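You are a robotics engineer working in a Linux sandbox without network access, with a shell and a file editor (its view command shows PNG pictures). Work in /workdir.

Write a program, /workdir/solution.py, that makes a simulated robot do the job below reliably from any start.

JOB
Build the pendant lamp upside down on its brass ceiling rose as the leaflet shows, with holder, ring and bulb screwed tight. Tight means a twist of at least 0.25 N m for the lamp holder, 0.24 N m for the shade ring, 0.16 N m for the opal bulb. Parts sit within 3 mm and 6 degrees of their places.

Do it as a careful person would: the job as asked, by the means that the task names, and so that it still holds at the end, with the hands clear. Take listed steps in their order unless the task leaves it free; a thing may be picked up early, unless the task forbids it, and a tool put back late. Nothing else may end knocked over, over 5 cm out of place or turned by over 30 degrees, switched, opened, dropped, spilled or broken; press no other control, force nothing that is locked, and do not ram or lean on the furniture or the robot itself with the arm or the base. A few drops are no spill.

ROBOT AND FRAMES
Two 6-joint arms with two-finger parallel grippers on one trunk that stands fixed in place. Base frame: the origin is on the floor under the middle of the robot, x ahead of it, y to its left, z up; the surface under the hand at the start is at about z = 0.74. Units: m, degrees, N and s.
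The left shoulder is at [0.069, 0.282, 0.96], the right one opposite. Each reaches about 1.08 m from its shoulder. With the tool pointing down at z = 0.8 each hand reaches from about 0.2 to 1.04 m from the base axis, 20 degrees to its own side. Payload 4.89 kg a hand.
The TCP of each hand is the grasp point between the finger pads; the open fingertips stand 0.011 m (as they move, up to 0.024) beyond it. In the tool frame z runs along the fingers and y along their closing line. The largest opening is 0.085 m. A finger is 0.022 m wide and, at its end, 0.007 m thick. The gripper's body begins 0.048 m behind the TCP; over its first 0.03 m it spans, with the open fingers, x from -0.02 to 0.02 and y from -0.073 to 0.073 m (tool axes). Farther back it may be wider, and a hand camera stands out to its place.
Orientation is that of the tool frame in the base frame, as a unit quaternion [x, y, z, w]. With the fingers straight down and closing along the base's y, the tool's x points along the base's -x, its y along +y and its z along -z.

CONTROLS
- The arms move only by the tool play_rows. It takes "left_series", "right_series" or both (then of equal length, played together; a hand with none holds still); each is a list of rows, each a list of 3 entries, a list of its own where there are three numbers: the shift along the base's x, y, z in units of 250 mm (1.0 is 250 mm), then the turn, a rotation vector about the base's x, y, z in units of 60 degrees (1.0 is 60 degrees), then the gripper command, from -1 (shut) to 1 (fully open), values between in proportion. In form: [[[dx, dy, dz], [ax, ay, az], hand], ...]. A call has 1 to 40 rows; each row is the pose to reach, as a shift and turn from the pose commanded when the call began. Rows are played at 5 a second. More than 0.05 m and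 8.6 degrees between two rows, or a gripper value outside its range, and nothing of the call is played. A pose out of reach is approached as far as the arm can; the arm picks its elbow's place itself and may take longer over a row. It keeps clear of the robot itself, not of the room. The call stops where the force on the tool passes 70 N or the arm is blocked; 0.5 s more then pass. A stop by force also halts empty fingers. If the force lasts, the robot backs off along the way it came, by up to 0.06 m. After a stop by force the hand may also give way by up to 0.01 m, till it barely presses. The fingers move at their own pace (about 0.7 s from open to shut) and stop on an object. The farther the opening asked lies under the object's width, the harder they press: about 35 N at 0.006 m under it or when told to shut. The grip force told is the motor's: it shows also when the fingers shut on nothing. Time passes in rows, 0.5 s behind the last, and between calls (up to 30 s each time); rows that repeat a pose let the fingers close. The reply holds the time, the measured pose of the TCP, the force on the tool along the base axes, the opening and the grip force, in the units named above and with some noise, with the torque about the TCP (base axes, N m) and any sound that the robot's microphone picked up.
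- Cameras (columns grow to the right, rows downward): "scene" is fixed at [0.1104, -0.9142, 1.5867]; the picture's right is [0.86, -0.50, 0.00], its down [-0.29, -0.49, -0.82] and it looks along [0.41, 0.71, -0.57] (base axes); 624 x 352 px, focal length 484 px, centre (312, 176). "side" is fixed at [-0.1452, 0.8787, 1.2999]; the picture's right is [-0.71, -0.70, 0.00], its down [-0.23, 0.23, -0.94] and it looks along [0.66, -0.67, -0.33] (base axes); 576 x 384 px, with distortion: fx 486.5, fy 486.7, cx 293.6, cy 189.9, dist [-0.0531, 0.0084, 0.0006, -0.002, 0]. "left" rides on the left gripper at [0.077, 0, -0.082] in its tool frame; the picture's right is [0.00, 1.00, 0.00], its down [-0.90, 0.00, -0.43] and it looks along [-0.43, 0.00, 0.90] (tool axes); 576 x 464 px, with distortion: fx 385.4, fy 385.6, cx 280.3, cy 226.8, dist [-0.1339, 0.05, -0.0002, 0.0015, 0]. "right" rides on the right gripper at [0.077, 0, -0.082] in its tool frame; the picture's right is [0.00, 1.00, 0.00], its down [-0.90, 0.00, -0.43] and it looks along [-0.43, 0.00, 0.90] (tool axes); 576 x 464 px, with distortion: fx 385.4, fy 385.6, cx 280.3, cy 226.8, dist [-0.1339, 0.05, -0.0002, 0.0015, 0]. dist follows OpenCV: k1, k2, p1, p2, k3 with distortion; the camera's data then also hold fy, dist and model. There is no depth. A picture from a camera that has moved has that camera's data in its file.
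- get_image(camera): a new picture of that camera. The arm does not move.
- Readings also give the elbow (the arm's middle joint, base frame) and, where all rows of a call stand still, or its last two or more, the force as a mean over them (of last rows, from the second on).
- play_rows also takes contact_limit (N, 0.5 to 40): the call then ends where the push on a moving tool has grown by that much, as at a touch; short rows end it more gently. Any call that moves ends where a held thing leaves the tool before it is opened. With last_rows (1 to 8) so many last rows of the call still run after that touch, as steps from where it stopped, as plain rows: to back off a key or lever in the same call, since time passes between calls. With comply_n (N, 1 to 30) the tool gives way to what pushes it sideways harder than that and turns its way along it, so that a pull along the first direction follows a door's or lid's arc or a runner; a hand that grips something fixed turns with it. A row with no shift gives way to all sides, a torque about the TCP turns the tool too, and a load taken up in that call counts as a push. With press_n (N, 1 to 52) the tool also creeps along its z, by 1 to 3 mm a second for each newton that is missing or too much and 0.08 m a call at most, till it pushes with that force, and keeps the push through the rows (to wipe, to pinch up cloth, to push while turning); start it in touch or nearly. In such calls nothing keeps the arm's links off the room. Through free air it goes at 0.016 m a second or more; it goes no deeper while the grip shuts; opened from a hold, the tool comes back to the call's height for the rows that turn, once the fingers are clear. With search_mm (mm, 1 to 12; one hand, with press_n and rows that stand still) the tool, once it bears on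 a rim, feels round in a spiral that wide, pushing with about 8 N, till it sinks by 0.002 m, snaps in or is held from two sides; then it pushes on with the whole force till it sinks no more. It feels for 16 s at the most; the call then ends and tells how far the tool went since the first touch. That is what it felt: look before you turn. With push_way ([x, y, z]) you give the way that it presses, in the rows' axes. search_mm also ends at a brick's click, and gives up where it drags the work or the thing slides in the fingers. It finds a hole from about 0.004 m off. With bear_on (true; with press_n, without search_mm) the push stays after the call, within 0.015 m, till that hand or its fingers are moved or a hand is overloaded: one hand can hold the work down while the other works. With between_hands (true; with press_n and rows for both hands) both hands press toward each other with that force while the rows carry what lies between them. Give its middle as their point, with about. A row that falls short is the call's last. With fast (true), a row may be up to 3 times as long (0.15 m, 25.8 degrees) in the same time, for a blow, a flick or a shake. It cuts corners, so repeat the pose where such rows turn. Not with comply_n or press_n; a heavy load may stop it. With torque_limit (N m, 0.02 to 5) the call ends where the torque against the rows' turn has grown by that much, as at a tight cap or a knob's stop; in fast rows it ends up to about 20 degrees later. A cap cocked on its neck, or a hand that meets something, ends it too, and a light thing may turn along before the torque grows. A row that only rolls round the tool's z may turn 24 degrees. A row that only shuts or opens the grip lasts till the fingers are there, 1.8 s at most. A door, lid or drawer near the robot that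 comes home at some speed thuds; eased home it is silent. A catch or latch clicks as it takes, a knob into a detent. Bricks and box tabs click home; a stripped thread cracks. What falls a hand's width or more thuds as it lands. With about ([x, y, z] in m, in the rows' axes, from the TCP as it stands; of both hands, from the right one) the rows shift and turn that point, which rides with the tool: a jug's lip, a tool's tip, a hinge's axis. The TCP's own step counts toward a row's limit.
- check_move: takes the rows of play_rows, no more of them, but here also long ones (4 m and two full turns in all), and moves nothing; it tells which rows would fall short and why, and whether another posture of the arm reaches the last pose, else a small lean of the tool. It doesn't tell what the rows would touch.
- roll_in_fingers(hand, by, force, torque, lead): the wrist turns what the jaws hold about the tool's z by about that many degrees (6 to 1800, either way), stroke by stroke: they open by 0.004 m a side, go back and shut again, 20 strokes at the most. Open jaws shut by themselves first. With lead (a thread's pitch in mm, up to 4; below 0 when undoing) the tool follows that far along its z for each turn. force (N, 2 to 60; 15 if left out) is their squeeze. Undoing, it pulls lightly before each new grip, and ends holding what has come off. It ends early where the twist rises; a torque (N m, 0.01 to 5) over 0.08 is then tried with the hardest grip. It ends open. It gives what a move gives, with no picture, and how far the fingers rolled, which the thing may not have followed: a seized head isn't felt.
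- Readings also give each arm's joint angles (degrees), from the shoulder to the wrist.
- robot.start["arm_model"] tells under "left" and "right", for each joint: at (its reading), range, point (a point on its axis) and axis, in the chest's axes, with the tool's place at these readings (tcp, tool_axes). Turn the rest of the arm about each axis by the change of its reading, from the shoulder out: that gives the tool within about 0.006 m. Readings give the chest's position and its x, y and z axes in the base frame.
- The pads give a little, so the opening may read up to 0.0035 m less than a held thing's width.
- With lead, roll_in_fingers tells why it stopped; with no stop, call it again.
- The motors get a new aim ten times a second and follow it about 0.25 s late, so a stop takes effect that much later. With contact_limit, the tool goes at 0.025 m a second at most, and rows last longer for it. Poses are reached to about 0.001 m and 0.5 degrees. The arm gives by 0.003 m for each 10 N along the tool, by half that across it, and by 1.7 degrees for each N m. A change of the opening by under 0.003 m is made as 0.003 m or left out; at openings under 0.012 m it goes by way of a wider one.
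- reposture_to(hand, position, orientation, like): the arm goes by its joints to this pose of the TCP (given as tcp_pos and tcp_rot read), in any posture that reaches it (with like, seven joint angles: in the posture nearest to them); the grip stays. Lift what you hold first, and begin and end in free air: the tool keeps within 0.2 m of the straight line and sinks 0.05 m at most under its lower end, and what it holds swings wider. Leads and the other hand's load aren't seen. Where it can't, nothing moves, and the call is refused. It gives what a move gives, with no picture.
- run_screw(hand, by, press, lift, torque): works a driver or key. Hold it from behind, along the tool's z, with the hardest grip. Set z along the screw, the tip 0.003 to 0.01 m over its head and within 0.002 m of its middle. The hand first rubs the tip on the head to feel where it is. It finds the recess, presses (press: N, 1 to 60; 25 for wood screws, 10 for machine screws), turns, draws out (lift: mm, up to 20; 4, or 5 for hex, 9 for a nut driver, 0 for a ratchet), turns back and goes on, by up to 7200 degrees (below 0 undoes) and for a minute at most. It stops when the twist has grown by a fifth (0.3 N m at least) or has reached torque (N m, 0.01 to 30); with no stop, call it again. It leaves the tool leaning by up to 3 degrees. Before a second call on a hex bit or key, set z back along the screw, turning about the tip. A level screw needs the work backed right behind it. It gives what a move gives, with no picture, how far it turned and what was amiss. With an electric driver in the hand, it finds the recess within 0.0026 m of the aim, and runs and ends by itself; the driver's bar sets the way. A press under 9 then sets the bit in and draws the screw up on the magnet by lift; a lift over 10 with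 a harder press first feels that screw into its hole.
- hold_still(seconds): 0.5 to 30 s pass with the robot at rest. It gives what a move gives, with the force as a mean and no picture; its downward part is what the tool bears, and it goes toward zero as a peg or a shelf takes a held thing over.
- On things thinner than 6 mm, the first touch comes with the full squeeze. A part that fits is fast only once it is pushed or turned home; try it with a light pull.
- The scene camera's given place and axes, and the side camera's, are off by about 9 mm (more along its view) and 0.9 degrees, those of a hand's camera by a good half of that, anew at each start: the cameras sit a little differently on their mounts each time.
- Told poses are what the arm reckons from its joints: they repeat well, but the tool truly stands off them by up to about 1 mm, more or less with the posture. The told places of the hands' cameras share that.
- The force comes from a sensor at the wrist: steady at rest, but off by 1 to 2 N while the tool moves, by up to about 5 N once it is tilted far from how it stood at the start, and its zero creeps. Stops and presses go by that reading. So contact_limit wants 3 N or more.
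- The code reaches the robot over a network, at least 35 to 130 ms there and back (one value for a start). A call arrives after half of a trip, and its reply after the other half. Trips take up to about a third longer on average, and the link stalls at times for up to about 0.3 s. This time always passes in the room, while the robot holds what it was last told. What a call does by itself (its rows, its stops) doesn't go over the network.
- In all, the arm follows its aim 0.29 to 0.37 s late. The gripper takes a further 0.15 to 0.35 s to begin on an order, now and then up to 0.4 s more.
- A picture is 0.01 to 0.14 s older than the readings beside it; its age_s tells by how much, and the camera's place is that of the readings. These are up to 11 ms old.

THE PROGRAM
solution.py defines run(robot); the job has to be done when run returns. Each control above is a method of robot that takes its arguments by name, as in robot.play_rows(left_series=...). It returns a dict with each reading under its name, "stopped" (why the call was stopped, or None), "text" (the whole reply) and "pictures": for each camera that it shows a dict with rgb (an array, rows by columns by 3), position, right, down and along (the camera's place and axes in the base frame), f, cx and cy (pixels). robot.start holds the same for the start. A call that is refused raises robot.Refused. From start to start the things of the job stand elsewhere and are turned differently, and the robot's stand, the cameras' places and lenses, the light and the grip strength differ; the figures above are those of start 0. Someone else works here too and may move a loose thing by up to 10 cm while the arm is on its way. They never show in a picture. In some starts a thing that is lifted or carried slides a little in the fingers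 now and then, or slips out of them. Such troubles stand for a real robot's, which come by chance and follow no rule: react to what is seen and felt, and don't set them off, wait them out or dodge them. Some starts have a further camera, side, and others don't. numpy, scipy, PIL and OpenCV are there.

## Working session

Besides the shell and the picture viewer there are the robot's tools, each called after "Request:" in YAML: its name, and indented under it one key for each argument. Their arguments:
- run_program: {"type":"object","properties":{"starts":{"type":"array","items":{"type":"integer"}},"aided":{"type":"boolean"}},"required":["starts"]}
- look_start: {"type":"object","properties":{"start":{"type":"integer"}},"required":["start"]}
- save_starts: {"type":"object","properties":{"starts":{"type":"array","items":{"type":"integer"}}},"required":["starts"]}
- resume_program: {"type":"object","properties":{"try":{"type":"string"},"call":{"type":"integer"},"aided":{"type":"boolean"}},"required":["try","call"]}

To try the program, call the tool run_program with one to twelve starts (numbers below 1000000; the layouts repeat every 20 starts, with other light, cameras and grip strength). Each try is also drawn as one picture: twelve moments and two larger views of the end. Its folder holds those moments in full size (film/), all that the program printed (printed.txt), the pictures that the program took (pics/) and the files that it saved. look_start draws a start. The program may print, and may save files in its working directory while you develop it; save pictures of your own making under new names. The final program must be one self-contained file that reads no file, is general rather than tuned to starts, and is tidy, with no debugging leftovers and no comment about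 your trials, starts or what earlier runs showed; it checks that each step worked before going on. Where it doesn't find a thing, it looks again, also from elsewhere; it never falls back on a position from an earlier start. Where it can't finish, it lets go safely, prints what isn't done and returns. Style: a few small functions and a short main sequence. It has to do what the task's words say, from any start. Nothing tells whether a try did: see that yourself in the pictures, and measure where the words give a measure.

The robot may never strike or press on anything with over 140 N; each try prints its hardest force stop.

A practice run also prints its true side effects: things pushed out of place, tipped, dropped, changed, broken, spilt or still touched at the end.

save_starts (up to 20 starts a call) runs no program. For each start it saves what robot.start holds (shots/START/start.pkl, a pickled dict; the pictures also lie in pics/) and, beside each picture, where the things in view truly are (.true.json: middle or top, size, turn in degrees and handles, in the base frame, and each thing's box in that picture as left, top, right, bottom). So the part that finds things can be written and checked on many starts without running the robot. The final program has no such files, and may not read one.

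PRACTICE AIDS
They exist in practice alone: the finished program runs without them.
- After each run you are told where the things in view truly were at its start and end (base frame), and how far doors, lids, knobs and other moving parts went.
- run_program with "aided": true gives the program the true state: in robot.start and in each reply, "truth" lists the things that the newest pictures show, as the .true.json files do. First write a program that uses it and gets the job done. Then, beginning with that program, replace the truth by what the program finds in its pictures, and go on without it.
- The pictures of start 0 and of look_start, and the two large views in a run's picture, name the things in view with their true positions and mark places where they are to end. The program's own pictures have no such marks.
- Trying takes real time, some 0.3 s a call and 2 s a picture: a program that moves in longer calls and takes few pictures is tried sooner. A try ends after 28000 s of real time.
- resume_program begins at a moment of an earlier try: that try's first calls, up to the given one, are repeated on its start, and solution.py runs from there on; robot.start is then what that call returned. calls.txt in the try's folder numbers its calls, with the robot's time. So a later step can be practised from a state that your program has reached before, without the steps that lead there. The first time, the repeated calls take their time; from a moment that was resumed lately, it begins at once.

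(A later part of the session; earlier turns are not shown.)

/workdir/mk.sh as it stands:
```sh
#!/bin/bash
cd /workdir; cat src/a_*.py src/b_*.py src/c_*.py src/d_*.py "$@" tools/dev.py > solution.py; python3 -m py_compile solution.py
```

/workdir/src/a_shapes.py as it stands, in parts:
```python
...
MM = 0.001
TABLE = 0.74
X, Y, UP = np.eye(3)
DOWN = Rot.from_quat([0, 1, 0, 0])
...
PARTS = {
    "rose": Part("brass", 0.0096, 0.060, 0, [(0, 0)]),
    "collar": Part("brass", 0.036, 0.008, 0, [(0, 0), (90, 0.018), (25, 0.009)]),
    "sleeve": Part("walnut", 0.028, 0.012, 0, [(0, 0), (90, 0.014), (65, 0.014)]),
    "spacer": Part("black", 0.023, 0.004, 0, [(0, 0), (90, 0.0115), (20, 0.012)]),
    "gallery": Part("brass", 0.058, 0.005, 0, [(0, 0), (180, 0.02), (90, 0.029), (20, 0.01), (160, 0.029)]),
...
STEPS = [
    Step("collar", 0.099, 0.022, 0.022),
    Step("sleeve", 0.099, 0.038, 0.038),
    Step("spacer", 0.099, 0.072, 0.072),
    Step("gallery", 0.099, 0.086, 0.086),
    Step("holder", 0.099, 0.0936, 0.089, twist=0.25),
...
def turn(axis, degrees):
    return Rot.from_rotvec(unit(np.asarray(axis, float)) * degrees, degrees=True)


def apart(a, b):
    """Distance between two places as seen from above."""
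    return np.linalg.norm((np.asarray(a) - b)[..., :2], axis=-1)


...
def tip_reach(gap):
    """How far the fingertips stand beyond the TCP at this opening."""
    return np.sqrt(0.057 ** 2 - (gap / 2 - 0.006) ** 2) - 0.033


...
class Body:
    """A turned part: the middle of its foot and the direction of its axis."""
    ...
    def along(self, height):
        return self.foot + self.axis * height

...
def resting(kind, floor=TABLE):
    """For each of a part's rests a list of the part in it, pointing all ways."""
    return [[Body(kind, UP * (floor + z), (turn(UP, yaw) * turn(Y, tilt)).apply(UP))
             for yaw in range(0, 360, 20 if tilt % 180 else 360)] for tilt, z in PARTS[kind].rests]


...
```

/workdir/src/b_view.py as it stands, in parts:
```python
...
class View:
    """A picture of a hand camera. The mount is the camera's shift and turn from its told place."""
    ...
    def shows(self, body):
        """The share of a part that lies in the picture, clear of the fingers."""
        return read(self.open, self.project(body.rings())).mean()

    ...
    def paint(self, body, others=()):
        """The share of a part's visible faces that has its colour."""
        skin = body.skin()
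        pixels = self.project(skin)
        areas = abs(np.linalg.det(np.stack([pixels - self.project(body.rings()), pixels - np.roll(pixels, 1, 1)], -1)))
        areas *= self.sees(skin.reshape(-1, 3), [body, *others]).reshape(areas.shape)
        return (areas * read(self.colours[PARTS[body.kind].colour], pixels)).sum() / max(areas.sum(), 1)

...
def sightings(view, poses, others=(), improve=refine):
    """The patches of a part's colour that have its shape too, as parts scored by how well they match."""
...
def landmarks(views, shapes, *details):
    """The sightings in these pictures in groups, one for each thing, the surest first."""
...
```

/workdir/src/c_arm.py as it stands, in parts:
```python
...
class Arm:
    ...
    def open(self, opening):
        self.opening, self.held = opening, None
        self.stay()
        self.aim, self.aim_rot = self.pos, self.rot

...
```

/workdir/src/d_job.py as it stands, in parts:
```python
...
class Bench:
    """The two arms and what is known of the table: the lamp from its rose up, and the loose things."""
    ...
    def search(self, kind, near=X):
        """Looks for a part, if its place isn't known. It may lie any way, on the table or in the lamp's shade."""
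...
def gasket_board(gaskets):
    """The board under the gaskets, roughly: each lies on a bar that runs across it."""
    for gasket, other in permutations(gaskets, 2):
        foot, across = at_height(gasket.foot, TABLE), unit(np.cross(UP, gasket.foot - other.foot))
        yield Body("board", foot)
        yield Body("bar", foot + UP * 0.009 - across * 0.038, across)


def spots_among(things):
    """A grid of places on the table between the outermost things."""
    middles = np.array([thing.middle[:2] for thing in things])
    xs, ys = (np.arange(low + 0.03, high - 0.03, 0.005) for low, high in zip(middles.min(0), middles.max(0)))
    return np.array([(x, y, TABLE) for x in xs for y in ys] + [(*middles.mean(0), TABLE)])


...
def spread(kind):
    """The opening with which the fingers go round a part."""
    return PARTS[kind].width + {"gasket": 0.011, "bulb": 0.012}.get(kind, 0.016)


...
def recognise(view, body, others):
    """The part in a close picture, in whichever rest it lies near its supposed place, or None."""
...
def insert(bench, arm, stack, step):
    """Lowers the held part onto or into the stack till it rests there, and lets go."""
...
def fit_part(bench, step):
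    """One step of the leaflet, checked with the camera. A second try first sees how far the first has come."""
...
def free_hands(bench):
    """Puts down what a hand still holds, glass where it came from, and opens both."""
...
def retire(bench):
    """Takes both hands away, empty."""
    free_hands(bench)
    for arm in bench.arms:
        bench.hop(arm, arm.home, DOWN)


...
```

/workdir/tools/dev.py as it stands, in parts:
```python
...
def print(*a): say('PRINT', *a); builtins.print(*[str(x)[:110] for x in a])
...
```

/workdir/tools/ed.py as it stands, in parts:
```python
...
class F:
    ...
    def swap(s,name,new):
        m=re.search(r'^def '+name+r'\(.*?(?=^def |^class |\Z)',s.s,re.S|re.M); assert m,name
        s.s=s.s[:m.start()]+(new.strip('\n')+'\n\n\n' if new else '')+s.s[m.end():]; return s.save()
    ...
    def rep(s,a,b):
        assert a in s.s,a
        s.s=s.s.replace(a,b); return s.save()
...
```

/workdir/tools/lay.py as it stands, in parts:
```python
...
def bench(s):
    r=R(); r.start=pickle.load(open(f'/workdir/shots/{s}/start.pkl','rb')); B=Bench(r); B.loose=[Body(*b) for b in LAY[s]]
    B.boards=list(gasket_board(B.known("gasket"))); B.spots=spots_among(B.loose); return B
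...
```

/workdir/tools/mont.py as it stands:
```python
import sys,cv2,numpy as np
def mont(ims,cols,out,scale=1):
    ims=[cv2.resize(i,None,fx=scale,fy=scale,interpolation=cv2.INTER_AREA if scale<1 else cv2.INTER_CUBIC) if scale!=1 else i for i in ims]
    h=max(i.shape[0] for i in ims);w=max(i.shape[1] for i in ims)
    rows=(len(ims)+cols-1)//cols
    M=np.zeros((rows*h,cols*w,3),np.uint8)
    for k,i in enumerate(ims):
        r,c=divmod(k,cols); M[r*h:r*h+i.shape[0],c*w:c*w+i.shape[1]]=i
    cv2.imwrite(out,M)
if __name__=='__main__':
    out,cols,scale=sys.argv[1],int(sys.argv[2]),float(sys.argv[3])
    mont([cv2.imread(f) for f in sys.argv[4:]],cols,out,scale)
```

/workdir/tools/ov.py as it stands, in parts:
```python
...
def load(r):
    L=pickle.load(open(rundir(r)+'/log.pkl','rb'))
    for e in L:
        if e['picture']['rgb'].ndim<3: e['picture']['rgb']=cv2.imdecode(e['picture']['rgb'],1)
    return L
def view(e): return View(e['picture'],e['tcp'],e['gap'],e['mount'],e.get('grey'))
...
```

```bash
cd /workdir && cat tools/x_hook.py; cat tools/ed.py; grep -n 'mount' runs/045_start121/trace.txt runs/045_start128/trace.txt; sed -n 370,376p runs/045_start121/calls.txt | cut -c1-150
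```

```text
def run(robot):
    b = Bench(robot)
    for a, (m, g) in zip(b.arms, [([0.00047, -0.0019, 0.00019, 0.00588, 0.00269, 0.00545], [11.266, 11.362, 11.31]), ([-0.00065, -0.00883, -0.00313, -0.00101, -0.00025, -0.00841], [10.467, 10.509, 10.305])]):
        a.mount, a.grey = np.array(m), np.array(g, np.float32)
    b.lamp = [Body('rose', [.672, -.089, TABLE])]; b.lamp += [Body(s.kind, b.lamp[0].along(s.seat)) for s in STEPS[:5]]
    g = [Body('gasket', [.884, .228, TABLE + .015]), Body('gasket', [.887, .136, TABLE + .015])]
    b.loose = [Body('ring', [.865, .019, TABLE]), Body('block', [.663, -.26, TABLE]), Body('bulb', [.663, -.26, TABLE + .004]), Body('shade', [.834, -.35, TABLE]), g[0]]
    b.boards = list(gasket_board(g)); b.top = TABLE + .15; b.spots = spots_among(b.loose + [Body('ring', [.61, .4, TABLE])])
    a = b.arms[0]
    if a.gap < .012:
        a.opening = 0; a.held = Body('gasket', [0, .0235, .023], [0, 0, -1]); insert(b, a, b.lamp, STEPS[5])
    b.tried = [turn(X, 90)]
    for _ in range(4):
        try:
            fit_part(b, STEPS[5]); print('seated'); break
        except Trouble as e:
            print(e); free_hands(b)
import re
class F:
    def __init__(s,k): import glob; s.p=glob.glob(f'/workdir/src/{k}_*.py')[0] if len(k)==1 else '/workdir/'+k; s.s=open(s.p).read()
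    def swap(s,name,new):
        m=re.search(r'^def '+name+r'\(.*?(?=^def |^class |\Z)',s.s,re.S|re.M); assert m,name
        s.s=s.s[:m.start()]+(new.strip('\n')+'\n\n\n' if new else '')+s.s[m.end():]; return s.save()
    def method(s,name,new):
        m=re.search(r'^    def '+name+r'\(.*?(?=\n\n    def |\n\n\n)',s.s,re.S|re.M); assert m,name
        s.s=s.s[:m.start()]+new.strip('\n')+s.s[m.end():]; return s.save()
    def rep(s,a,b):
        assert a in s.s,a
        s.s=s.s.replace(a,b); return s.save()
    def save(s):
        open(s.p,'w').write(s.s.rstrip('\n')+('\n' if '/d_' in s.p or 'tools' in s.p else '\n\n\n')); return s
runs/045_start121/trace.txt:16:21   mount [-1.9  1.7 -6.1  5.6 -5.6 -3. ]
runs/045_start121/trace.txt:32:47   mount [-2.6  1.5  6.  -7.9 -4.1  1.9]
runs/045_start121/trace.txt:341:442     play 257 press=5,torqu=0.1 l [747.6  65.4 882.7] tilt 0.3 F [ 1.  -0.1  0.2] T -0.11 gap 37.6 23.9 w -7.9 stop 15 (left): the torque grew by the amount asked; the commanded pose is now the measured one 
runs/045_start121/trace.txt:948:1320     play 737 press=5,torqu=0.1 l [744.   63.8 891.2] tilt 0.6 F [1.1 0.2 0.5] T -0.08 gap 51.6 23.6 w -9.7 stop 16 (left): the torque grew by the amount asked; the commanded pose is now the measured one 
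runs/045_start121/trace.txt:1091:1516     play 848 press=5,torqu=0.1 l [745.   69.1 921.8] tilt 0.2 F [ 0.4 -0.1 -0.4] T -0.08 gap 46.8 18.7 w 41.2 stop 11 (left): the torque grew by the amount asked; the commanded pose is now the measured one 
runs/045_start128/trace.txt:16:24   mount [-3.  -1.2 -4.8 -4.6 -0.1  4. ]
runs/045_start128/trace.txt:32:57   mount [ 4.6 -1.3 -1.6  7.3 -1.3 -2.8]
runs/045_start128/trace.txt:443:605     play 330 press=5,torqu=0.1 r [796.8  -8.2 881.5] tilt 0.3 F [ 0.6 -0.2  0.9] T -0.14 gap 38.1 25.9 w 3.0 stop 15 (right): the torque grew by the amount asked; the commanded pose is now the measured one 
runs/045_start128/trace.txt:866:1197     play 636 press=5,torqu=0.1 r [791.7  -0.3 890.7] tilt 0.2 F [-0.3 -1.2  0.4] T -0.19 gap 51.5 25.3 w -79.2 stop 22 (right): the torque grew by the amount asked; the commanded pose is now the measured one 
runs/045_start128/trace.txt:1012:1396     play 750 press=5,torqu=0.1 r [782.3  11.  922.5] tilt 0.3 F [-1.  -0.5  1. ] T -0.16 gap 45.9 17.0 w 35.0 stop 13 (right): the torque grew by the amount asked; the commanded pose is now the measured one 
370 637.9 s play_rows
371 639.7 s play_rows
372 642.8 s play_rows
373 644.3 s play_rows
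374 645.2 s play_rows
375 646.7 s play_rows
376 648.6 s play_rows
```

```bash
cd /workdir && cp -r src old/src11 && python3 - <<'E'
import sys; sys.path.insert(0,'tools')
from ed import F
F('a').rep('[(0, 0.015), (0, 0), (20, 0.013), (10, 0.004)]','[(0, 0.015), (0, 0), (20, 0.013), (10, 0.004), (50, 0.024)]')
d=F('d')
d.rep('''        seen = (new for poses in resting(body.kind) for new in sightings(view, poses, others, refine_freely))
''','''        shapes = [poses for floor in floors(others) for poses in resting(body.kind, floor)]
        seen = (new for poses in shapes for new in sightings(view, poses, others, refine_freely))
''')
d.rep('''        floors = [TABLE] + [part.foot[2] + 4 * MM for part in self.lamp if part.kind == "shade"]
        shapes, groups = [poses for floor in floors for poses in resting(kind, floor)], []
''','''        shapes, groups = lying_about(kind, self.lamp), []
''')
d.rep('''        shapes = [poses for floor in floors(others) for poses in resting(body.kind, floor)]
        seen = (new for poses in shapes for new in sightings(view, poses, others, refine_freely))
        found += [new for new in seen if apart(new.middle, body.middle) < 0.04]
''','''        for poses in lying_about(body.kind, others):
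            seen = sightings(view, poses, others, refine_freely)
            found += [new for new in seen if apart(new.middle, body.middle) < 0.04]
''')
F('a').rep('''def cloud(bodies):''','''def lying_about(kind, things):
    """The same on the table and, where one of these things is the shade, in it."""
    floors = [TABLE] + [thing.foot[2] + 4 * MM for thing in things if thing.kind == "shade"]
    return [poses for floor in floors for poses in resting(kind, floor)]


def cloud(bodies):''')
d.swap('top_grasps','''
def top_grasps(body):
    """The same for a standing part. A gasket wants a square hand, at its high side, with no fingertip in the table."""
    part, thin, slant = PARTS[body.kind], body.kind == "gasket", Rot.align_vectors([body.axis], [UP])[0]
    for lean, yaw, side in product((0, -6, -12, -18, -26, 12, 24), range(0, 360, 15), {part.off_axis, -part.off_axis}):
        rot = slant * turn(UP, yaw) * turn(Y, lean) * DOWN
        tips = body.along(part.tips + (0 if thin else 0.008 * abs(np.sin(np.radians(lean))))) + rot.apply(Y * side)
        lowest = tips[2] - abs(rot.as_matrix()[2, :2]) @ [0.011, spread(body.kind) / 2 + 0.007]
        cost = abs(lean) + 1500 * max(TABLE - 2 * MM - lowest, 0) if thin else abs(lean) / 5
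        yield tips - rot.apply(UP) * tip_reach(part.width), rot, cost - 200 * rot.apply(Y * side)[2]
''')
d.rep('''cost += 2 * sum((rot * old.inv()).magnitude() < 0.3 for old in bench.tried)''','''cost += 3 * sum(max(1 - (rot * old.inv()).magnitude(), 0) for old in bench.tried)''')
d.rep('''    for attempt in range(5):
        try:''','''    for attempt in range(8):
        try:''')
E
cat > tools/t_g.py <<'E'
import sys,time; sys.path.insert(0,'/workdir/tools')
from ov import *
Body.__repr__ = lambda b: f"<{b.kind} {((b.foot-UP*TABLE)*1000).round(1)} tilt {b.tilt:.0f} h {b.heading:.0f} s{b.support:.2f} sc{b.score:.2f}>"
L=load('045_start121')
lamp=[Body('rose',[.7486,.066,TABLE])]; lamp+=[Body(s.kind,lamp[0].along(s.seat)) for s in STEPS[:7]]
for idx in ([57,58,59],[60,61,62],[63,64,65,66]):
    t=time.time(); g=landmarks([view(L[i]) for i in idx],lying_about('gasket',lamp),lamp,refine_freely); print(idx,[x[:2] for x in g],round(time.time()-t,1))
old=Body('gasket',[.7624,.1314,TABLE+.1476],[-.28,-.06,.96])
for i in (67,78): print(recognise(view(L[i]),old,lamp))
E
python3 tools/t_g.py
```

```text
[57, 58, 59] [[<gasket [764.  127.3 146. ] tilt 50 h 113 s0.70 sc0.53>, <gasket [764.4 135.9 135. ] tilt 20 h 118 s0.51 sc0.31>], [<gasket [841.3 158.8   4. ] tilt 10 h -140 s0.70 sc0.34>], [<gasket [789.2  67.4 151.7] tilt 55 h 2 s0.48 sc0.30>]] 3.9
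[60, 61, 62] [[<gasket [ 671.8 -262.     4. ] tilt 10 h -2 s0.58 sc0.38>, <gasket [ 667.5 -271.7   26.1] tilt 40 h 53 s0.57 sc0.37>]] 5.7
[63, 64, 65, 66] [[<gasket [762.3 131.2 147.9] tilt 16 h -168 s0.84 sc0.71>, <gasket [761.4 130.  150.9] tilt 65 h -102 s0.74 sc0.62>]] 4.5
<gasket [763.6 131.9 147. ] tilt 61 h -106 s0.61 sc0.43>
<gasket [762.9 131.5 148.3] tilt 62 h -106 s0.62 sc0.44>
```

```bash
cd /workdir && cat > tools/mkx.py <<'E'
# usage: mkx.py run stepindex -> tools/x_res.py : a harness that goes on with one step from a resumed moment
import sys; sys.path.insert(0,'/workdir/tools')
from ov import *
L=load(sys.argv[1]); n=int(sys.argv[2]); t=float(sys.argv[3])
ms=[next(e for e in L[::-1] if e['side']==s) for s in ('left','right')]
rose=[b for e in L if e['t']<t for b in e['bodies'] if b[0]=='rose'][-1]
V=[View(e['picture'],e['tcp'],e['gap'],ms[e['side']=='right']['mount'],e['grey']) for e in L[:12]]
G=[g[0] for g in landmarks(V,[resting(k)[0] for k in PARTS]) if g[0].score>.5]
gs=[g for g in G if g.kind=='gasket'][:2]; block=[g for g in G if g.kind=='block'][0]
rest=[[g for g in G if g.kind==s.kind][0] for s in STEPS[n+1:] if s.kind not in ('gasket','bulb')]+[block,Body('bulb',block.along(.004))]
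if n==5: rest.append(max(gs,key=lambda g:apart(g.foot,rose[1])))
R=lambda bs:'['+', '.join(f"Body('{b.kind}', {b.foot.round(4).tolist()})" for b in bs)+']'
open('/workdir/tools/x_res.py','w').write(f'''

def run(robot):
    b = Bench(robot)
    for a, (m, g) in zip(b.arms, {[(e['mount'].round(5).tolist(),e['grey'].astype(float).round(3).tolist()) for e in ms]}):
        a.mount, a.grey = np.array(m), np.array(g, np.float32)
    b.lamp = [Body('rose', {rose[1].round(4).tolist()})]; b.lamp += [Body(s.kind, b.lamp[0].along(s.seat)) for s in STEPS[:{n}]]
    b.loose = {R(rest)}
    b.boards = list(gasket_board({R(gs)})); b.top = cloud(b.lamp)[:, 2].max(); b.spots = spots_among({R(G[:12])})
    b.tried = [turn(X, 90)]
    for _ in range(5):
        try:
            free_hands(b); fit_part(b, STEPS[{n}]); print('seated'); break
        except Trouble as e:
            print(e)
    retire(b)
''')
E
python3 tools/mkx.py 045_start121 7 643 && ./mk.sh tools/x_res.py && cat tools/x_res.py | cut -c1-260
```

```text
def run(robot):
    b = Bench(robot)
    for a, (m, g) in zip(b.arms, [([-0.00186, 0.00171, -0.00613, 0.00558, -0.00555, -0.00304], [10.613, 10.32, 9.85]), ([-0.00264, 0.00147, 0.00603, -0.0079, -0.00413, 0.00188], [11.517, 11.652, 11.212])]):
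        a.mount, a.grey = np.array(m), np.array(g, np.float32)
    b.lamp = [Body('rose', [0.7486, 0.066, 0.74])]; b.lamp += [Body(s.kind, b.lamp[0].along(s.seat)) for s in STEPS[:7]]
    b.loose = [Body('ring', [0.609, -0.1183, 0.74]), Body('block', [0.6662, -0.2604, 0.74]), Body('bulb', [0.6662, -0.2604, 0.744])]
    b.boards = list(gasket_board([Body('gasket', [0.8319, 0.3103, 0.755]), Body('gasket', [0.8502, 0.2201, 0.755])])); b.top = cloud(b.lamp)[:, 2].max(); b.spots = spots_among([Body('spacer', [0.9683, 0.1875, 0.74]), Body('block', [0.6662, -0.2604, 0.74]), Bod
    b.tried = [turn(X, 90)]
    for _ in range(5):
        try:
            free_hands(b); fit_part(b, STEPS[7]); print('seated'); break
        except Trouble as e:
            print(e)
    retire(b)
```

Request:
resume_program:
  try: "045_start121"
  call: 374
  aided: true

```text
start 121: the program ran to its end; ended at 1971 s after 552 calls; force stops 0; side effects: none; picture: runs/046_start121/film.png
truly, at the start (base frame, m): brass ceiling rose middle [0.748, 0.065, 0.789], turned 67.0 degrees; brass collar middle [0.709, 0.181, 0.748], turned 116.0 degrees; walnut sleeve middle [0.577, 0.1, 0.757], turned -1.0 degrees; knurled spacer middle [0.967, 0.188, 0.747], turned 82.0 degrees; brass gallery middle [0.875, 0.101, 0.75], turned 177.0 degrees; shade gasket middle [0.832, 0.311, 0.757], turned -79.0 degrees; shade gasket middle [0.85, 0.221, 0.757], turned -79.0 degrees; green glass shade middle [0.863, -0.184, 0.764], turned -56.0 degrees; lamp holder middle [0.706, 0.28, 0.768], turned -166.0 degrees; shade ring middle [0.608, -0.118, 0.747], turned -9.0 degrees; opal bulb middle [0.677, -0.164, 0.761], turned 158.0 degrees; bulb holder middle [0.665, -0.26, 0.752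], turned -90.0 degrees
truly, at the end (base frame, m): brass ceiling rose middle [0.748, 0.065, 0.789], turned 62.0 degrees; brass collar middle [0.748, 0.066, 0.77], turned 122.0 degrees; walnut sleeve middle [0.748, 0.065, 0.795], turned 17.0 degrees; knurled spacer middle [0.748, 0.066, 0.819], turned 86.0 degrees; brass gallery middle [0.748, 0.066, 0.836], turned 166.0 degrees; shade gasket middle [0.761, 0.128, 0.892], turned -54.0 degrees; shade gasket middle [0.747, 0.065, 0.856], turned -112.0 degrees; green glass shade middle [0.748, 0.066, 0.882], turned -46.0 degrees; lamp holder middle [0.748, 0.065, 0.857], turned 148.0 degrees; shade ring middle [0.608, -0.118, 0.747], turned -9.0 degrees; opal bulb middle [0.665, -0.26, 0.78], turned 170.0 degrees; bulb holder middle [0.665, -0.26, 0.752], turned -90.0 degrees
the gasket isn't where it seems to be
the gasket isn't where it seems to be
the gasket isn't where it seems to be
the gasket isn't where it seems to be
the gasket isn't where it seems to be
```

```bash
cd /workdir; grep -v '    play\|look' runs/046_start121/trace.txt | cut -c1-170 | head -50
```

```text
0 >> free_hands
647 >> fit_part gasket
651   follow True <rose [747.1  65.4   0. ] s0.00>
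651   measure None None
658   follow True <rose [747.9  66.1   0. ] s0.00>
658   measure None None
667   follow True <rose [748.5  65.9   0. ] s0.00>
667   measure None None
737 >> pick gasket
737   plan <gasket [764.1 126.9 146. ] ax [-0.3   0.7   0.64] s0.66> left cost 7.3 [ 18.  -6. -50.] [ 0.54 24.18]
749   recognise None None
778   plan <gasket [764.1 126.9 146. ] ax [-0.29  0.71  0.64] s0.72> left cost 7.3 [ 17.  -5. -50.] [ 0.54 23.56]
790   recognise None None
856   plan <gasket [763.8 127.4 146. ] ax [-0.3   0.7   0.64] s0.69> left cost 8.0 [  8. -18. -48.] [0.53 9.2 ]
866   recognise None None
893   plan <gasket [763.7 127.  146. ] ax [-0.3   0.71  0.64] s0.72> left cost 7.5 [  8. -17. -48.] [0.53 9.16]
904   recognise None None
936   plan <gasket [763.7 126.8 146. ] ax [-0.28  0.71  0.64] s0.73> left cost 7.5 [ 17.  -5. -50.] [ 0.54 23.43]
945   recognise None None
975 PRINT the gasket isn't where it seems to be
975 >> free_hands
981 >> fit_part gasket
990   follow True <rose [747.3  65.7   0. ] s0.00>
990   measure None None
998   follow True <rose [747.8  66.    0. ] s0.00>
998   measure None None
1006   follow True <rose [748.4  65.9   0. ] s0.00>
1006   measure None None
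1006 >> pick gasket
1006   plan <gasket [763.7 127.  146. ] ax [-0.29  0.71  0.64] s0.75> left cost 7.7 [ 18.  -6. -50.] [ 0.54 23.68]
1019   recognise None None
1052   plan <gasket [763.9 126.8 146. ] ax [-0.29  0.71  0.64] s0.72> left cost 7.3 [ 18.  -6. -50.] [ 0.54 23.71]
1063   recognise None None
1094   plan <gasket [763.9 126.7 146. ] ax [-0.29  0.71  0.64] s0.72> left cost 7.2 [ 18.  -6. -50.] [ 0.54 23.86]
1104   recognise None None
1132   plan <gasket [763.9 126.1 146. ] ax [-0.29  0.71  0.64] s0.69> left cost 6.1 [  8. -17. -48.] [0.53 9.03]
1142   recognise None None
1178   plan <gasket [763.6 127.1 146. ] ax [-0.28  0.71  0.64] s0.71> left cost 7.9 [ 17.  -5. -50.] [ 0.54 23.21]
1189   recognise None None
1221 PRINT the gasket isn't where it seems to be
1221 >> free_hands
1228 >> fit_part gasket
1236   follow True <rose [747.3  65.7   0. ] s0.00>
1236   measure None None
1244   follow True <rose [747.9  66.1   0. ] s0.00>
1244   measure None None
1252   follow True <rose [748.4  66.    0. ] s0.00>
1252   measure None None
1252 >> pick gasket
1252   plan <gasket [763.7 126.8 146. ] ax [-0.28  0.71  0.64] s0.69> left cost 7.5 [ 17.  -5. -50.] [ 0.54 23.46]
```

```bash
cd /workdir && cat > tools/t_g.py <<'E'
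import sys,time; sys.path.insert(0,'/workdir/tools')
from ov import *
Body.__repr__ = lambda b: f"<{b.kind} {((b.foot-UP*TABLE)*1000).round(1)} tilt {b.tilt:.0f} h {b.heading:.0f} s{b.support:.2f} sc{b.score:.2f}>"
L=load('046_start121')
lamp=[Body('rose',[.7486,.066,TABLE])]; lamp+=[Body(s.kind,lamp[0].along(s.seat)) for s in STEPS[:7]]
V=[view(L[i]) for i in range(0,24)]
for i,v in enumerate(V):
    S=sorted((b for poses in lying_about('gasket',lamp) for b in sightings(v,poses,lamp,refine_freely) if b.score>.35),key=lambda b:-b.score)
    for b in S[:3]: print(i,b,' '.join(f'{int(w.paint(b,lamp)*9.99)}' if w.shows(b)>.7 else '.' for w in V))
E
python3 tools/t_g.py; grep -m3 -B1 'recognise' runs/046_start121/trace.txt
```

```text
5 <gasket [764.1 126.9 146. ] tilt 50 h 113 s0.67 sc0.53> . 2 2 . . 9 . . . . . 2 4 . . . . 1 . . 9 . . .
6 <gasket [ 671.9 -262.2    4. ] tilt 10 h -40 s0.55 sc0.36> . . . . . 3 9 3 4 . . . 3 2 4 4 . . . . 2 9 4 4
7 <gasket [ 671.4 -239.1    0. ] tilt 0 h 0 s0.59 sc0.40> . . 0 . . 0 3 9 1 . . . 0 3 4 2 0 . . . 0 3 9 1
7 <gasket [1021.5 -205.9   24. ] tilt 50 h -2 s0.71 sc0.39> . . . . . . . 7 . . . . . . 7 6 . 9 . . . . 8 6
14 <gasket [ 656.8 -250.9    0. ] tilt 0 h 0 s0.61 sc0.40> . . 0 . . 1 4 4 2 . . . 2 3 8 3 . . . . 1 4 4 2
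16 <gasket [770.8 143.6 126. ] tilt 10 h -142 s0.81 sc0.43> 3 0 . 0 . 2 . . . . 0 2 9 . . . . 0 0 . 1 . . .
16 <gasket [764.7 134.5 141.1] tilt 19 h 145 s0.71 sc0.37> 9 2 4 . . 6 . . . . . 2 9 . . . . 1 . . 6 . . .
20 <gasket [764.1 126.9 146. ] tilt 50 h 112 s0.72 sc0.57> . 2 2 . . 9 . . . . . 2 3 . . . . 1 . . 9 . . .
21 <gasket [ 671.3 -261.3    4. ] tilt 10 h -44 s0.57 sc0.37> . . . . . 3 9 4 3 . . . 3 2 4 4 . . . . 3 9 4 3
22 <gasket [1022.3 -201.8   24. ] tilt 50 h -0 s0.66 sc0.53> . . . . . . . 7 . . . . . . 9 7 . 9 . . . . 8 .
22 <gasket [ 671.9 -238.4    0. ] tilt 0 h 0 s0.60 sc0.41> . . 0 . . 0 3 8 1 . . . 0 3 4 1 0 . . . 0 3 9 1
749   look 17
749   recognise None None
--
790   look 24
790   recognise None None
--
866   look 39
866   recognise None None
```

```bash
cd /workdir && cat > tools/t_g.py <<'E'
import sys,time; sys.path.insert(0,'/workdir/tools')
import ov
from ov import *
Body.__repr__ = lambda b: f"<{((b.foot-UP*TABLE)*1000).round()} t{b.tilt:.0f} h{b.heading:.0f} s{b.support:.2f} sc{b.score:.2f}>"
L=load('046_start121'); M=load('045_start121')
lamp=[Body('rose',[.7486,.066,TABLE])]; lamp+=[Body(s.kind,lamp[0].along(s.seat)) for s in STEPS[:7]]
V=[view(L[i]) for i in (0,1,2,5,11,12,16,17,20)]+[view(M[i]) for i in (67,78)]
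base=PARTS['gasket'].rests[:4]
for extra in ([(50,.024)],[(60,.026)],[(40,.02),(60,.026)]):
  PARTS['gasket'].rests[:]=base+extra
  for halves in (0,1):
    print(extra,halves)
    shapes=lying_about('gasket',lamp)
    if halves: shapes=[p[h] for p in shapes for h in (slice(9),slice(9,None)) if p[h]]
    for i,v in enumerate(V):
        S=sorted((b for poses in shapes for b in sightings(v,poses,lamp,refine_freely) if apart(b.middle,[.761,.128,0])<.04),key=lambda b:-b.support)
        if S: print('  ',i,S[:2])
E
python3 tools/t_g.py
```

```text
[(50, 0.024)] 0
   0 [<[764. 140. 135.] t20 h-159 s0.41 sc0.18>, <[761. 135. 146.] t50 h-80 s0.28 sc0.17>]
   1 [<[771. 133. 146.] t50 h-102 s0.30 sc0.15>]
   2 [<[761. 131. 146.] t50 h-101 s0.22 sc0.12>]
   3 [<[764. 127. 146.] t50 h113 s0.67 sc0.53>, <[761. 139. 137.] t0 h0 s0.49 sc0.25>]
   4 [<[761. 127. 146.] t50 h-101 s0.35 sc0.23>, <[788. 120.  13.] t20 h-100 s0.00 sc0.00>]
   6 [<[771. 144. 126.] t10 h-142 s0.81 sc0.43>, <[765. 135. 141.] t19 h145 s0.71 sc0.37>]
   7 [<[763. 130. 146.] t50 h-99 s0.27 sc0.14>]
   8 [<[764. 127. 146.] t50 h112 s0.72 sc0.57>, <[761. 139. 141.] t10 h-134 s0.57 sc0.29>]
   9 [<[764. 132. 147.] t61 h-106 s0.61 sc0.43>, <[765. 140. 132.] t8 h-150 s0.39 sc0.19>]
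   10 [<[763. 131. 148.] t62 h-106 s0.62 sc0.44>, <[766. 139. 135.] t20 h173 s0.44 sc0.24>]
[(50, 0.024)] 1
   0 [<[761. 129. 151.] t51 h149 s0.56 sc0.36>, <[764. 140. 135.] t20 h-159 s0.41 sc0.18>]
   1 [<[771. 133. 146.] t50 h-102 s0.30 sc0.15>, <[765. 129. 146.] t50 h100 s0.15 sc0.09>]
   2 [<[761. 131. 146.] t50 h-101 s0.22 sc0.12>]
   3 [<[764. 127. 146.] t50 h113 s0.67 sc0.53>, <[764. 140. 135.] t20 h-173 s0.56 sc0.28>]
   4 [<[761. 131. 153.] t56 h78 s0.42 sc0.27>, <[761. 127. 146.] t50 h-101 s0.35 sc0.23>]
   6 [<[771. 144. 126.] t10 h-142 s0.81 sc0.43>, <[765. 135. 141.] t19 h145 s0.71 sc0.37>]
   7 [<[763. 130. 146.] t50 h-99 s0.27 sc0.14>]
   8 [<[764. 127. 146.] t50 h112 s0.72 sc0.57>, <[761. 139. 141.] t10 h-134 s0.57 sc0.29>]
   9 [<[761. 130. 152.] t50 h146 s0.73 sc0.51>, <[764. 132. 147.] t61 h-106 s0.61 sc0.43>]
   10 [<[762. 130. 150.] t49 h142 s0.69 sc0.49>, <[763. 131. 148.] t62 h-106 s0.62 sc0.44>]
[(60, 0.026)] 0
   0 [<[761. 130. 151.] t63 h-105 s0.57 sc0.34>, <[764. 140. 135.] t20 h-159 s0.41 sc0.18>]
   1 [<[761. 131. 153.] t62 h-104 s0.49 sc0.38>]
   2 [<[763. 130. 148.] t60 h-101 s0.41 sc0.30>]
   3 [<[763. 131. 148.] t60 h-104 s0.65 sc0.57>, <[761. 139. 137.] t0 h0 s0.49 sc0.25>]
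   4 [<[761. 132. 156.] t62 h-103 s0.73 sc0.58>, <[788. 120.  13.] t20 h-100 s0.00 sc0.00>]
   6 [<[771. 144. 126.] t10 h-142 s0.81 sc0.43>, <[765. 135. 141.] t19 h145 s0.71 sc0.37>]
   7 [<[765. 130. 155.] t64 h-100 s0.45 sc0.35>]
   8 [<[763. 131. 148.] t60 h-104 s0.68 sc0.59>, <[761. 139. 141.] t10 h-134 s0.57 sc0.29>]
   9 [<[761. 130. 151.] t63 h-105 s0.72 sc0.49>, <[765. 140. 132.] t8 h-150 s0.39 sc0.19>]
   10 [<[761. 130. 152.] t63 h-103 s0.70 sc0.49>, <[766. 139. 135.] t20 h173 s0.44 sc0.24>]
[(60, 0.026)] 1
   0 [<[761. 130. 151.] t63 h-105 s0.57 sc0.34>, <[763. 126. 148.] t60 h122 s0.41 sc0.13>]
   1 [<[761. 131. 153.] t62 h-104 s0.49 sc0.38>, <[761. 129. 152.] t67 h97 s0.42 sc0.34>]
   2 [<[763. 130. 148.] t60 h-101 s0.41 sc0.30>, <[762. 128. 148.] t60 h78 s0.21 sc0.11>]
   3 [<[763. 131. 148.] t60 h-104 s0.65 sc0.57>, <[764. 140. 135.] t20 h-173 s0.56 sc0.28>]
   4 [<[761. 132. 156.] t62 h-103 s0.73 sc0.58>, <[761. 129. 148.] t60 h82 s0.36 sc0.29>]
   6 [<[771. 144. 126.] t10 h-142 s0.81 sc0.43>, <[765. 135. 141.] t19 h145 s0.71 sc0.37>]
   7 [<[765. 130. 155.] t64 h-100 s0.45 sc0.35>]
   8 [<[763. 131. 148.] t60 h-104 s0.68 sc0.59>, <[761. 139. 141.] t10 h-134 s0.57 sc0.29>]
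   9 [<[761. 130. 151.] t63 h-105 s0.72 sc0.49>, <[769. 140. 126.] t10 h159 s0.45 sc0.24>]
   10 [<[761. 130. 152.] t63 h-103 s0.70 sc0.49>, <[769. 141. 126.] t10 h161 s0.45 sc0.23>]
[(40, 0.02), (60, 0.026)] 0
   0 [<[761. 130. 151.] t63 h-105 s0.57 sc0.34>, <[764. 140. 135.] t20 h-159 s0.41 sc0.18>]
   1 [<[761. 131. 153.] t62 h-104 s0.49 sc0.38>, <[763. 132. 142.] t40 h-102 s0.23 sc0.11>]
   2 [<[763. 130. 148.] t60 h-101 s0.41 sc0.30>]
   3 [<[762. 128. 151.] t45 h119 s0.68 sc0.64>, <[763. 131. 148.] t60 h-104 s0.65 sc0.57>]
   4 [<[761. 132. 156.] t62 h-103 s0.73 sc0.58>, <[763. 130. 142.] t40 h-100 s0.20 sc0.10>]
   6 [<[771. 144. 126.] t10 h-142 s0.81 sc0.43>, <[765. 135. 141.] t19 h145 s0.71 sc0.37>]
   7 [<[765. 130. 155.] t64 h-100 s0.45 sc0.35>]
   8 [<[763. 131. 148.] t60 h-104 s0.68 sc0.59>, <[762. 128. 151.] t46 h119 s0.63 sc0.58>]
   9 [<[761. 130. 151.] t63 h-105 s0.72 sc0.49>, <[765. 140. 132.] t8 h-150 s0.39 sc0.19>]
   10 [<[761. 130. 152.] t63 h-103 s0.70 sc0.49>, <[766. 139. 135.] t20 h173 s0.44 sc0.24>]
[(40, 0.02), (60, 0.026)] 1
   0 [<[761. 130. 151.] t63 h-105 s0.57 sc0.34>, <[764. 135. 142.] t40 h159 s0.46 sc0.25>]
   1 [<[761. 131. 153.] t62 h-104 s0.49 sc0.38>, <[761. 129. 152.] t67 h97 s0.42 sc0.34>]
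   2 [<[763. 130. 148.] t60 h-101 s0.41 sc0.30>, <[762. 128. 148.] t60 h78 s0.21 sc0.11>]
   3 [<[762. 128. 151.] t45 h119 s0.68 sc0.64>, <[763. 131. 148.] t60 h-104 s0.65 sc0.57>]
   4 [<[761. 132. 156.] t62 h-103 s0.73 sc0.58>, <[761. 129. 148.] t60 h82 s0.36 sc0.29>]
   6 [<[771. 144. 126.] t10 h-142 s0.81 sc0.43>, <[765. 135. 141.] t19 h145 s0.71 sc0.37>]
   7 [<[765. 130. 155.] t64 h-100 s0.45 sc0.35>]
   8 [<[763. 131. 148.] t60 h-104 s0.68 sc0.59>, <[762. 128. 151.] t46 h119 s0.63 sc0.58>]
   9 [<[761. 130. 151.] t63 h-105 s0.72 sc0.49>, <[765. 134. 142.] t40 h155 s0.51 sc0.34>]
   10 [<[762. 130. 151.] t49 h146 s0.72 sc0.50>, <[761. 130. 152.] t63 h-103 s0.70 sc0.49>]
```

```bash
cd /workdir && python3 - <<'E'
import sys; sys.path.insert(0,'tools')
from ed import F
F('a').rep('(50, 0.024)]','(60, 0.026)]')
d=F('d')
d.rep('''self.lamp, self.loose, self.boards, self.tried = [], [], [], []
''','''self.lamp, self.loose, self.boards = [], [], []
        self.tried, self.refuted = [], []  # in the present step: turns of the hand, sightings that didn't hold
''')
d.rep('''            groups += landmarks(views, shapes, others, refine_freely)
''','''            for body in chain(*landmarks(views, shapes, others, refine_freely)):
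                alike = [old for old in self.refuted if apart(old.foot, body.foot) < 0.01 and old.axis @ body.axis > 0.9]
                body.score *= 0.8 ** min(len(alike), 3)
                groups.append([body])
''')
d.rep('''        if body is None:
            bench.search(kind, old.middle)
''','''        if body is None:
            bench.tried.append(rot)
            bench.refuted.append(old)
            bench.search(kind, old.middle)
''')
d.rep('''    bench.tried = []
''','''    bench.tried, bench.refuted = [], []
''')
F('a').rep('from itertools import permutations','from itertools import chain, permutations')
E
sed -i 's/range(5)/range(3)/' tools/mkx.py; python3 tools/mkx.py 045_start121 7 643 && ./mk.sh tools/x_res.py; awk 'length>120' src/*
```

```text
                alike = [old for old in self.refuted if apart(old.foot, body.foot) < 0.01 and old.axis @ body.axis > 0.9]
```

Request:
resume_program:
  try: "045_start121"
  call: 374
  aided: true

```text
start 121: the program ran to its end; ended at 883 s after 103 calls; force stops 0; side effects: none; picture: runs/047_start121/film.png
truly, at the start (base frame, m): brass ceiling rose middle [0.748, 0.065, 0.789], turned 67.0 degrees; brass collar middle [0.709, 0.181, 0.748], turned 116.0 degrees; walnut sleeve middle [0.577, 0.1, 0.757], turned -1.0 degrees; knurled spacer middle [0.967, 0.188, 0.747], turned 82.0 degrees; brass gallery middle [0.875, 0.101, 0.75], turned 177.0 degrees; shade gasket middle [0.832, 0.311, 0.757], turned -79.0 degrees; shade gasket middle [0.85, 0.221, 0.757], turned -79.0 degrees; green glass shade middle [0.863, -0.184, 0.764], turned -56.0 degrees; lamp holder middle [0.706, 0.28, 0.768], turned -166.0 degrees; shade ring middle [0.608, -0.118, 0.747], turned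 -9.0 degrees; opal bulb middle [0.677, -0.164, 0.761], turned 158.0 degrees; bulb holder middle [0.665, -0.26, 0.752], turned -90.0 degrees
truly, at the end (base frame, m): brass ceiling rose middle [0.748, 0.067, 0.789], turned 62.0 degrees; brass collar middle [0.748, 0.067, 0.77], turned 122.0 degrees; walnut sleeve middle [0.748, 0.067, 0.795], turned 17.0 degrees; brass gallery middle [0.748, 0.067, 0.836], turned 166.0 degrees; shade gasket middle [0.755, 0.053, 0.879], turned -6.0 degrees; shade gasket middle [0.748, 0.068, 0.856], turned -111.0 degrees; green glass shade middle [0.748, 0.069, 0.882], turned -45.0 degrees; lamp holder middle [0.748, 0.067, 0.857], turned 149.0 degrees; shade ring middle [0.608, -0.118, 0.747], turned -9.0 degrees; opal bulb middle [0.665, -0.26, 0.78], turned 170.0 degrees; bulb holder middle [0.665, -0.26, 0.752], turned -90.0 degrees
the fingers didn't get hold of the gasket
the gasket has turned in the fingers
the left arm stopped in row 2 (left hand): the held thing left the tool; the commanded pose is now the measure
```

```bash
cd /workdir; grep -v '    play [0-9]*  .*w [-0-9.]* *$\|conta=8.*w [-0-9.]* *$\|follow\|measure None' runs/047_start121/trace.txt | cut -c1-150 | awk '/look/{l=$3;next}{print l, $0}'
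```

```text
 0 >> free_hands
 647 >> fit_part gasket
8 700 >> pick gasket
8 700   plan <gasket [763.1 131.6 148. ] ax [-0.21 -0.84  0.5 ] s0.66> left cost 0.8 [-22.  14.  59.] [ 0.73 10.8 ]
9 710   recognise <gasket [784.7 139.1 126. ] ax [-0.09 -0.15  0.98] s0.68> 1.0
9 710   plan <gasket [784.7 139.1 126. ] ax [-0.09 -0.15  0.98] s0.68> left cost 11.3 [-15.  -3.  10.] [ 0.68 -2.38]
10 722   recognise None None
16 752   plan <gasket [762.7 131.3 148. ] ax [-0.21 -0.84  0.5 ] s0.64> left cost 0.5 [-22.  14.  59.] [ 0.73 10.76]
17 763   recognise <gasket [761.3 130.9 151.9] ax [-0.23 -0.86  0.46] s0.68> 0.63
17 776     play 54 conta=4 l [764.4 119.8 922.8] tilt 62.5 F [ 1.5 -1.6 -1.7] T 0.19 gap 19.2 0.1 w 12.4  
17 779 PRINT the fingers didn't get hold of the gasket
17 779 >> free_hands
17 781 >> fit_part gasket
20 800 >> pick gasket
20 800   plan <gasket [761.3 130.9 151.9] ax [-0.23 -0.86  0.46] s0.68> right cost 0.4 [158. -13. -62.] [  0.65 111.66]
21 815   recognise <gasket [761.4 119.  139.6] ax [ 0.73 -0.43  0.53] s0.68> 0.92
21 815   plan <gasket [761.4 119.  139.6] ax [ 0.73 -0.43  0.53] s0.68> right cost 37.4 [22.  8. 48.] [0.79 6.95]
22 826   recognise <gasket [761.1 119.5 138.8] ax [-0.26 -0.31  0.91] s0.81> 0.98
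22 826   plan <gasket [761.1 119.5 138.8] ax [-0.26 -0.31  0.91] s0.81> right cost 2.0 [ 61. -24.  -5.] [ 0.7 33.4]
23 838   recognise <gasket [761.1 119.4 138.8] ax [-0.15 -0.59  0.8 ] s0.84> 0.96
23 838   plan <gasket [761.1 119.4 138.8] ax [-0.15 -0.59  0.8 ] s0.84> left cost 5.9 [-124.   36.  -12.] [  0.73 -92.22]
24 849   recognise <gasket [761.  119.  138.8] ax [-0.11 -0.59  0.8 ] s0.78> 0.85
24 856     play 87 conta=4 l [780.1  94.8 893.5] tilt 37.2 F [ 0.7 -0.7  1.9] T 0.04 gap 18.4 0.1 w -91.2  
24 860 >> insert left gasket
25 866   hold <gasket [748.7  66.3 180. ] ax [-0.   -0.01  1.  ] s0.00> 0
26 873   hold <gasket [757.   60.2 161.3] ax [-0.1   0.37  0.93] s0.69> 22
26 873 PRINT the gasket has turned in the fingers
26 873 >> free_hands
26 873 >> tip_up left
26 877     play 99  l [766.4  82.4 962.5] tilt 0.6 F [ 1.6  0.4 -0.3] T -0.01 gap 0.0 19.6 w -34.1 stop 2 (left): the held thing left the tool; the comma
26 877 PRINT the left arm stopped in row 2 (left hand): the held thing left the tool; the commanded pose is now the measured one
26 877 >> retire
26 877 >> free_hands
26 883 cpu 86
```

```bash
cd /workdir; python3 tools/ov.py 047_start121 0.8 3 17 21 23 24 25 26
```

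```text
(no output)
```

View /workdir/tmp/a.png

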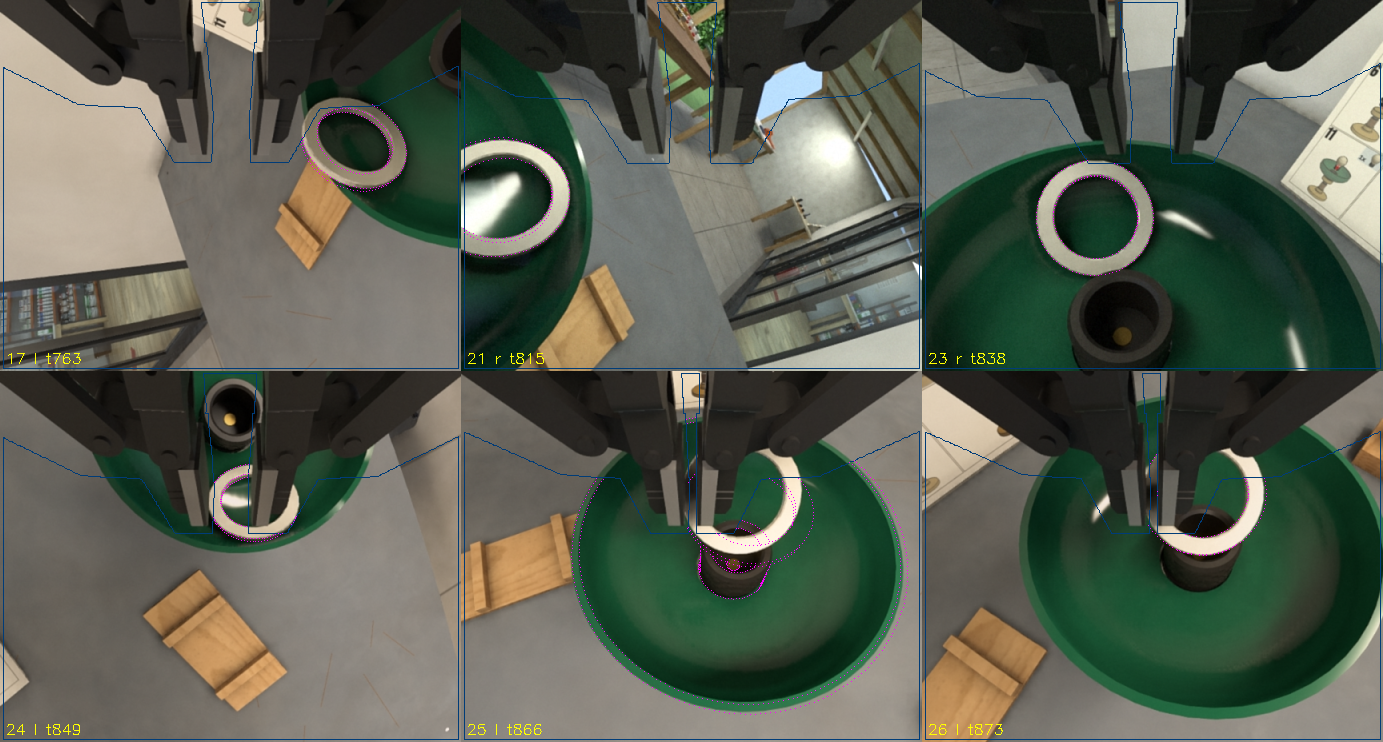

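```bash
cd /workdir && python3 - <<'E'
import sys; sys.path.insert(0,'tools')
from ed import F
d=F('d')
d.rep('''                alike = [old for old in self.refuted if apart(old.foot, body.foot) < 0.01 and old.axis @ body.axis > 0.9]
                body.score *= 0.8 ** min(len(alike), 3)
''','''                doubts = sum(apart(old.foot, body.foot) < 0.01 and old.axis @ body.axis > 0.9 for old in self.refuted)
                body.score *= 0.8 ** min(doubts, 3)
''')
E
./mk.sh tools/x_res.py; awk 'length>120' src/*; head -3 runs/047_start121/calls.txt; tail -6 runs/047_start121/calls.txt
```

```text
1 1.9 s play_rows
2 4.4 s play_rows
3 6.8 s play_rows
472 873.3 s get_image
473 876.8 s play_rows
474 878.1 s play_rows
475 879.0 s play_rows
476 882.3 s play_rows
477 883.2 s play_rows
```

Request:
resume_program:
  try: "047_start121"
  call: 101
  aided: true

```text
start 121: the program ran to its end; ended at 433 s after 169 calls; force stops 0; side effects: none; picture: runs/048_start121/film.png
truly, at the start (base frame, m): brass ceiling rose middle [0.748, 0.065, 0.789], turned 67.0 degrees; brass collar middle [0.709, 0.181, 0.748], turned 116.0 degrees; walnut sleeve middle [0.577, 0.1, 0.757], turned -1.0 degrees; knurled spacer middle [0.967, 0.188, 0.747], turned 82.0 degrees; brass gallery middle [0.875, 0.101, 0.75], turned 177.0 degrees; shade gasket middle [0.832, 0.311, 0.757], turned -79.0 degrees; shade gasket middle [0.85, 0.221, 0.757], turned -79.0 degrees; green glass shade middle [0.863, -0.184, 0.764], turned -56.0 degrees; lamp holder middle [0.706, 0.28, 0.768], turned -166.0 degrees; shade ring middle [0.608, -0.118, 0.747], turned -9.0 degrees; opal bulb middle [0.677, -0.164, 0.761], turned 158.0 degrees; bulb holder middle [0.665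, -0.26, 0.752], turned -90.0 degrees
truly, at the end (base frame, m): brass ceiling rose middle [0.748, 0.065, 0.789], turned 67.0 degrees; brass collar middle [0.748, 0.065, 0.77], turned 128.0 degrees; walnut sleeve middle [0.748, 0.065, 0.795], turned 10.0 degrees; knurled spacer middle [0.967, 0.188, 0.747], turned 82.0 degrees; brass gallery middle [0.875, 0.101, 0.75], turned 177.0 degrees; shade gasket middle [0.832, 0.311, 0.757], turned -79.0 degrees; shade gasket middle [0.85, 0.221, 0.757], turned -79.0 degrees; green glass shade middle [0.863, -0.184, 0.764], turned -56.0 degrees; lamp holder middle [0.706, 0.28, 0.768], turned -166.0 degrees; shade ring middle [0.608, -0.118, 0.747], turned -9.0 degrees; opal bulb middle [0.665, -0.26, 0.78], turned 170.0 degrees; bulb holder middle [0.665, -0.26, 0.752], turned -90.0 degrees
the shade is nowhere to be seen
the shade is nowhere to be seen
the shade is nowhere to be seen
```

Request:
resume_program:
  try: "047_start121"
  call: 475
  aided: true

```text
start 121: the program ran to its end; ended at 1128 s after 109 calls; force stops 0; side effects: none; picture: runs/049_start121/film.png
truly, at the start (base frame, m): brass ceiling rose middle [0.748, 0.065, 0.789], turned 67.0 degrees; brass collar middle [0.709, 0.181, 0.748], turned 116.0 degrees; walnut sleeve middle [0.577, 0.1, 0.757], turned -1.0 degrees; knurled spacer middle [0.967, 0.188, 0.747], turned 82.0 degrees; brass gallery middle [0.875, 0.101, 0.75], turned 177.0 degrees; shade gasket middle [0.832, 0.311, 0.757], turned -79.0 degrees; shade gasket middle [0.85, 0.221, 0.757], turned -79.0 degrees; green glass shade middle [0.863, -0.184, 0.764], turned -56.0 degrees; lamp holder middle [0.706, 0.28, 0.768], turned -166.0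 degrees; shade ring middle [0.608, -0.118, 0.747], turned -9.0 degrees; opal bulb middle [0.677, -0.164, 0.761], turned 158.0 degrees; bulb holder middle [0.665, -0.26, 0.752], turned -90.0 degrees
truly, at the end (base frame, m): brass ceiling rose middle [0.748, 0.067, 0.789], turned 62.0 degrees; brass collar middle [0.748, 0.067, 0.77], turned 122.0 degrees; walnut sleeve middle [0.748, 0.067, 0.795], turned 17.0 degrees; brass gallery middle [0.748, 0.067, 0.836], turned 166.0 degrees; shade gasket middle [0.755, 0.053, 0.879], turned -6.0 degrees; shade gasket middle [0.748, 0.068, 0.856], turned -111.0 degrees; green glass shade middle [0.748, 0.069, 0.882], turned -45.0 degrees; lamp holder middle [0.748, 0.067, 0.857], turned 149.0 degrees; shade ring middle [0.608, -0.118, 0.747], turned -9.0 degrees; opal bulb middle [0.665, -0.26, 0.78], turned 170.0 degrees; bulb holder middle [0.665, -0.26, 0.752], turned -90.0 degrees
the fingers met something on their way to the gasket
the fingers met something on their way to the gasket
the fingers met something on their way to the gasket
```

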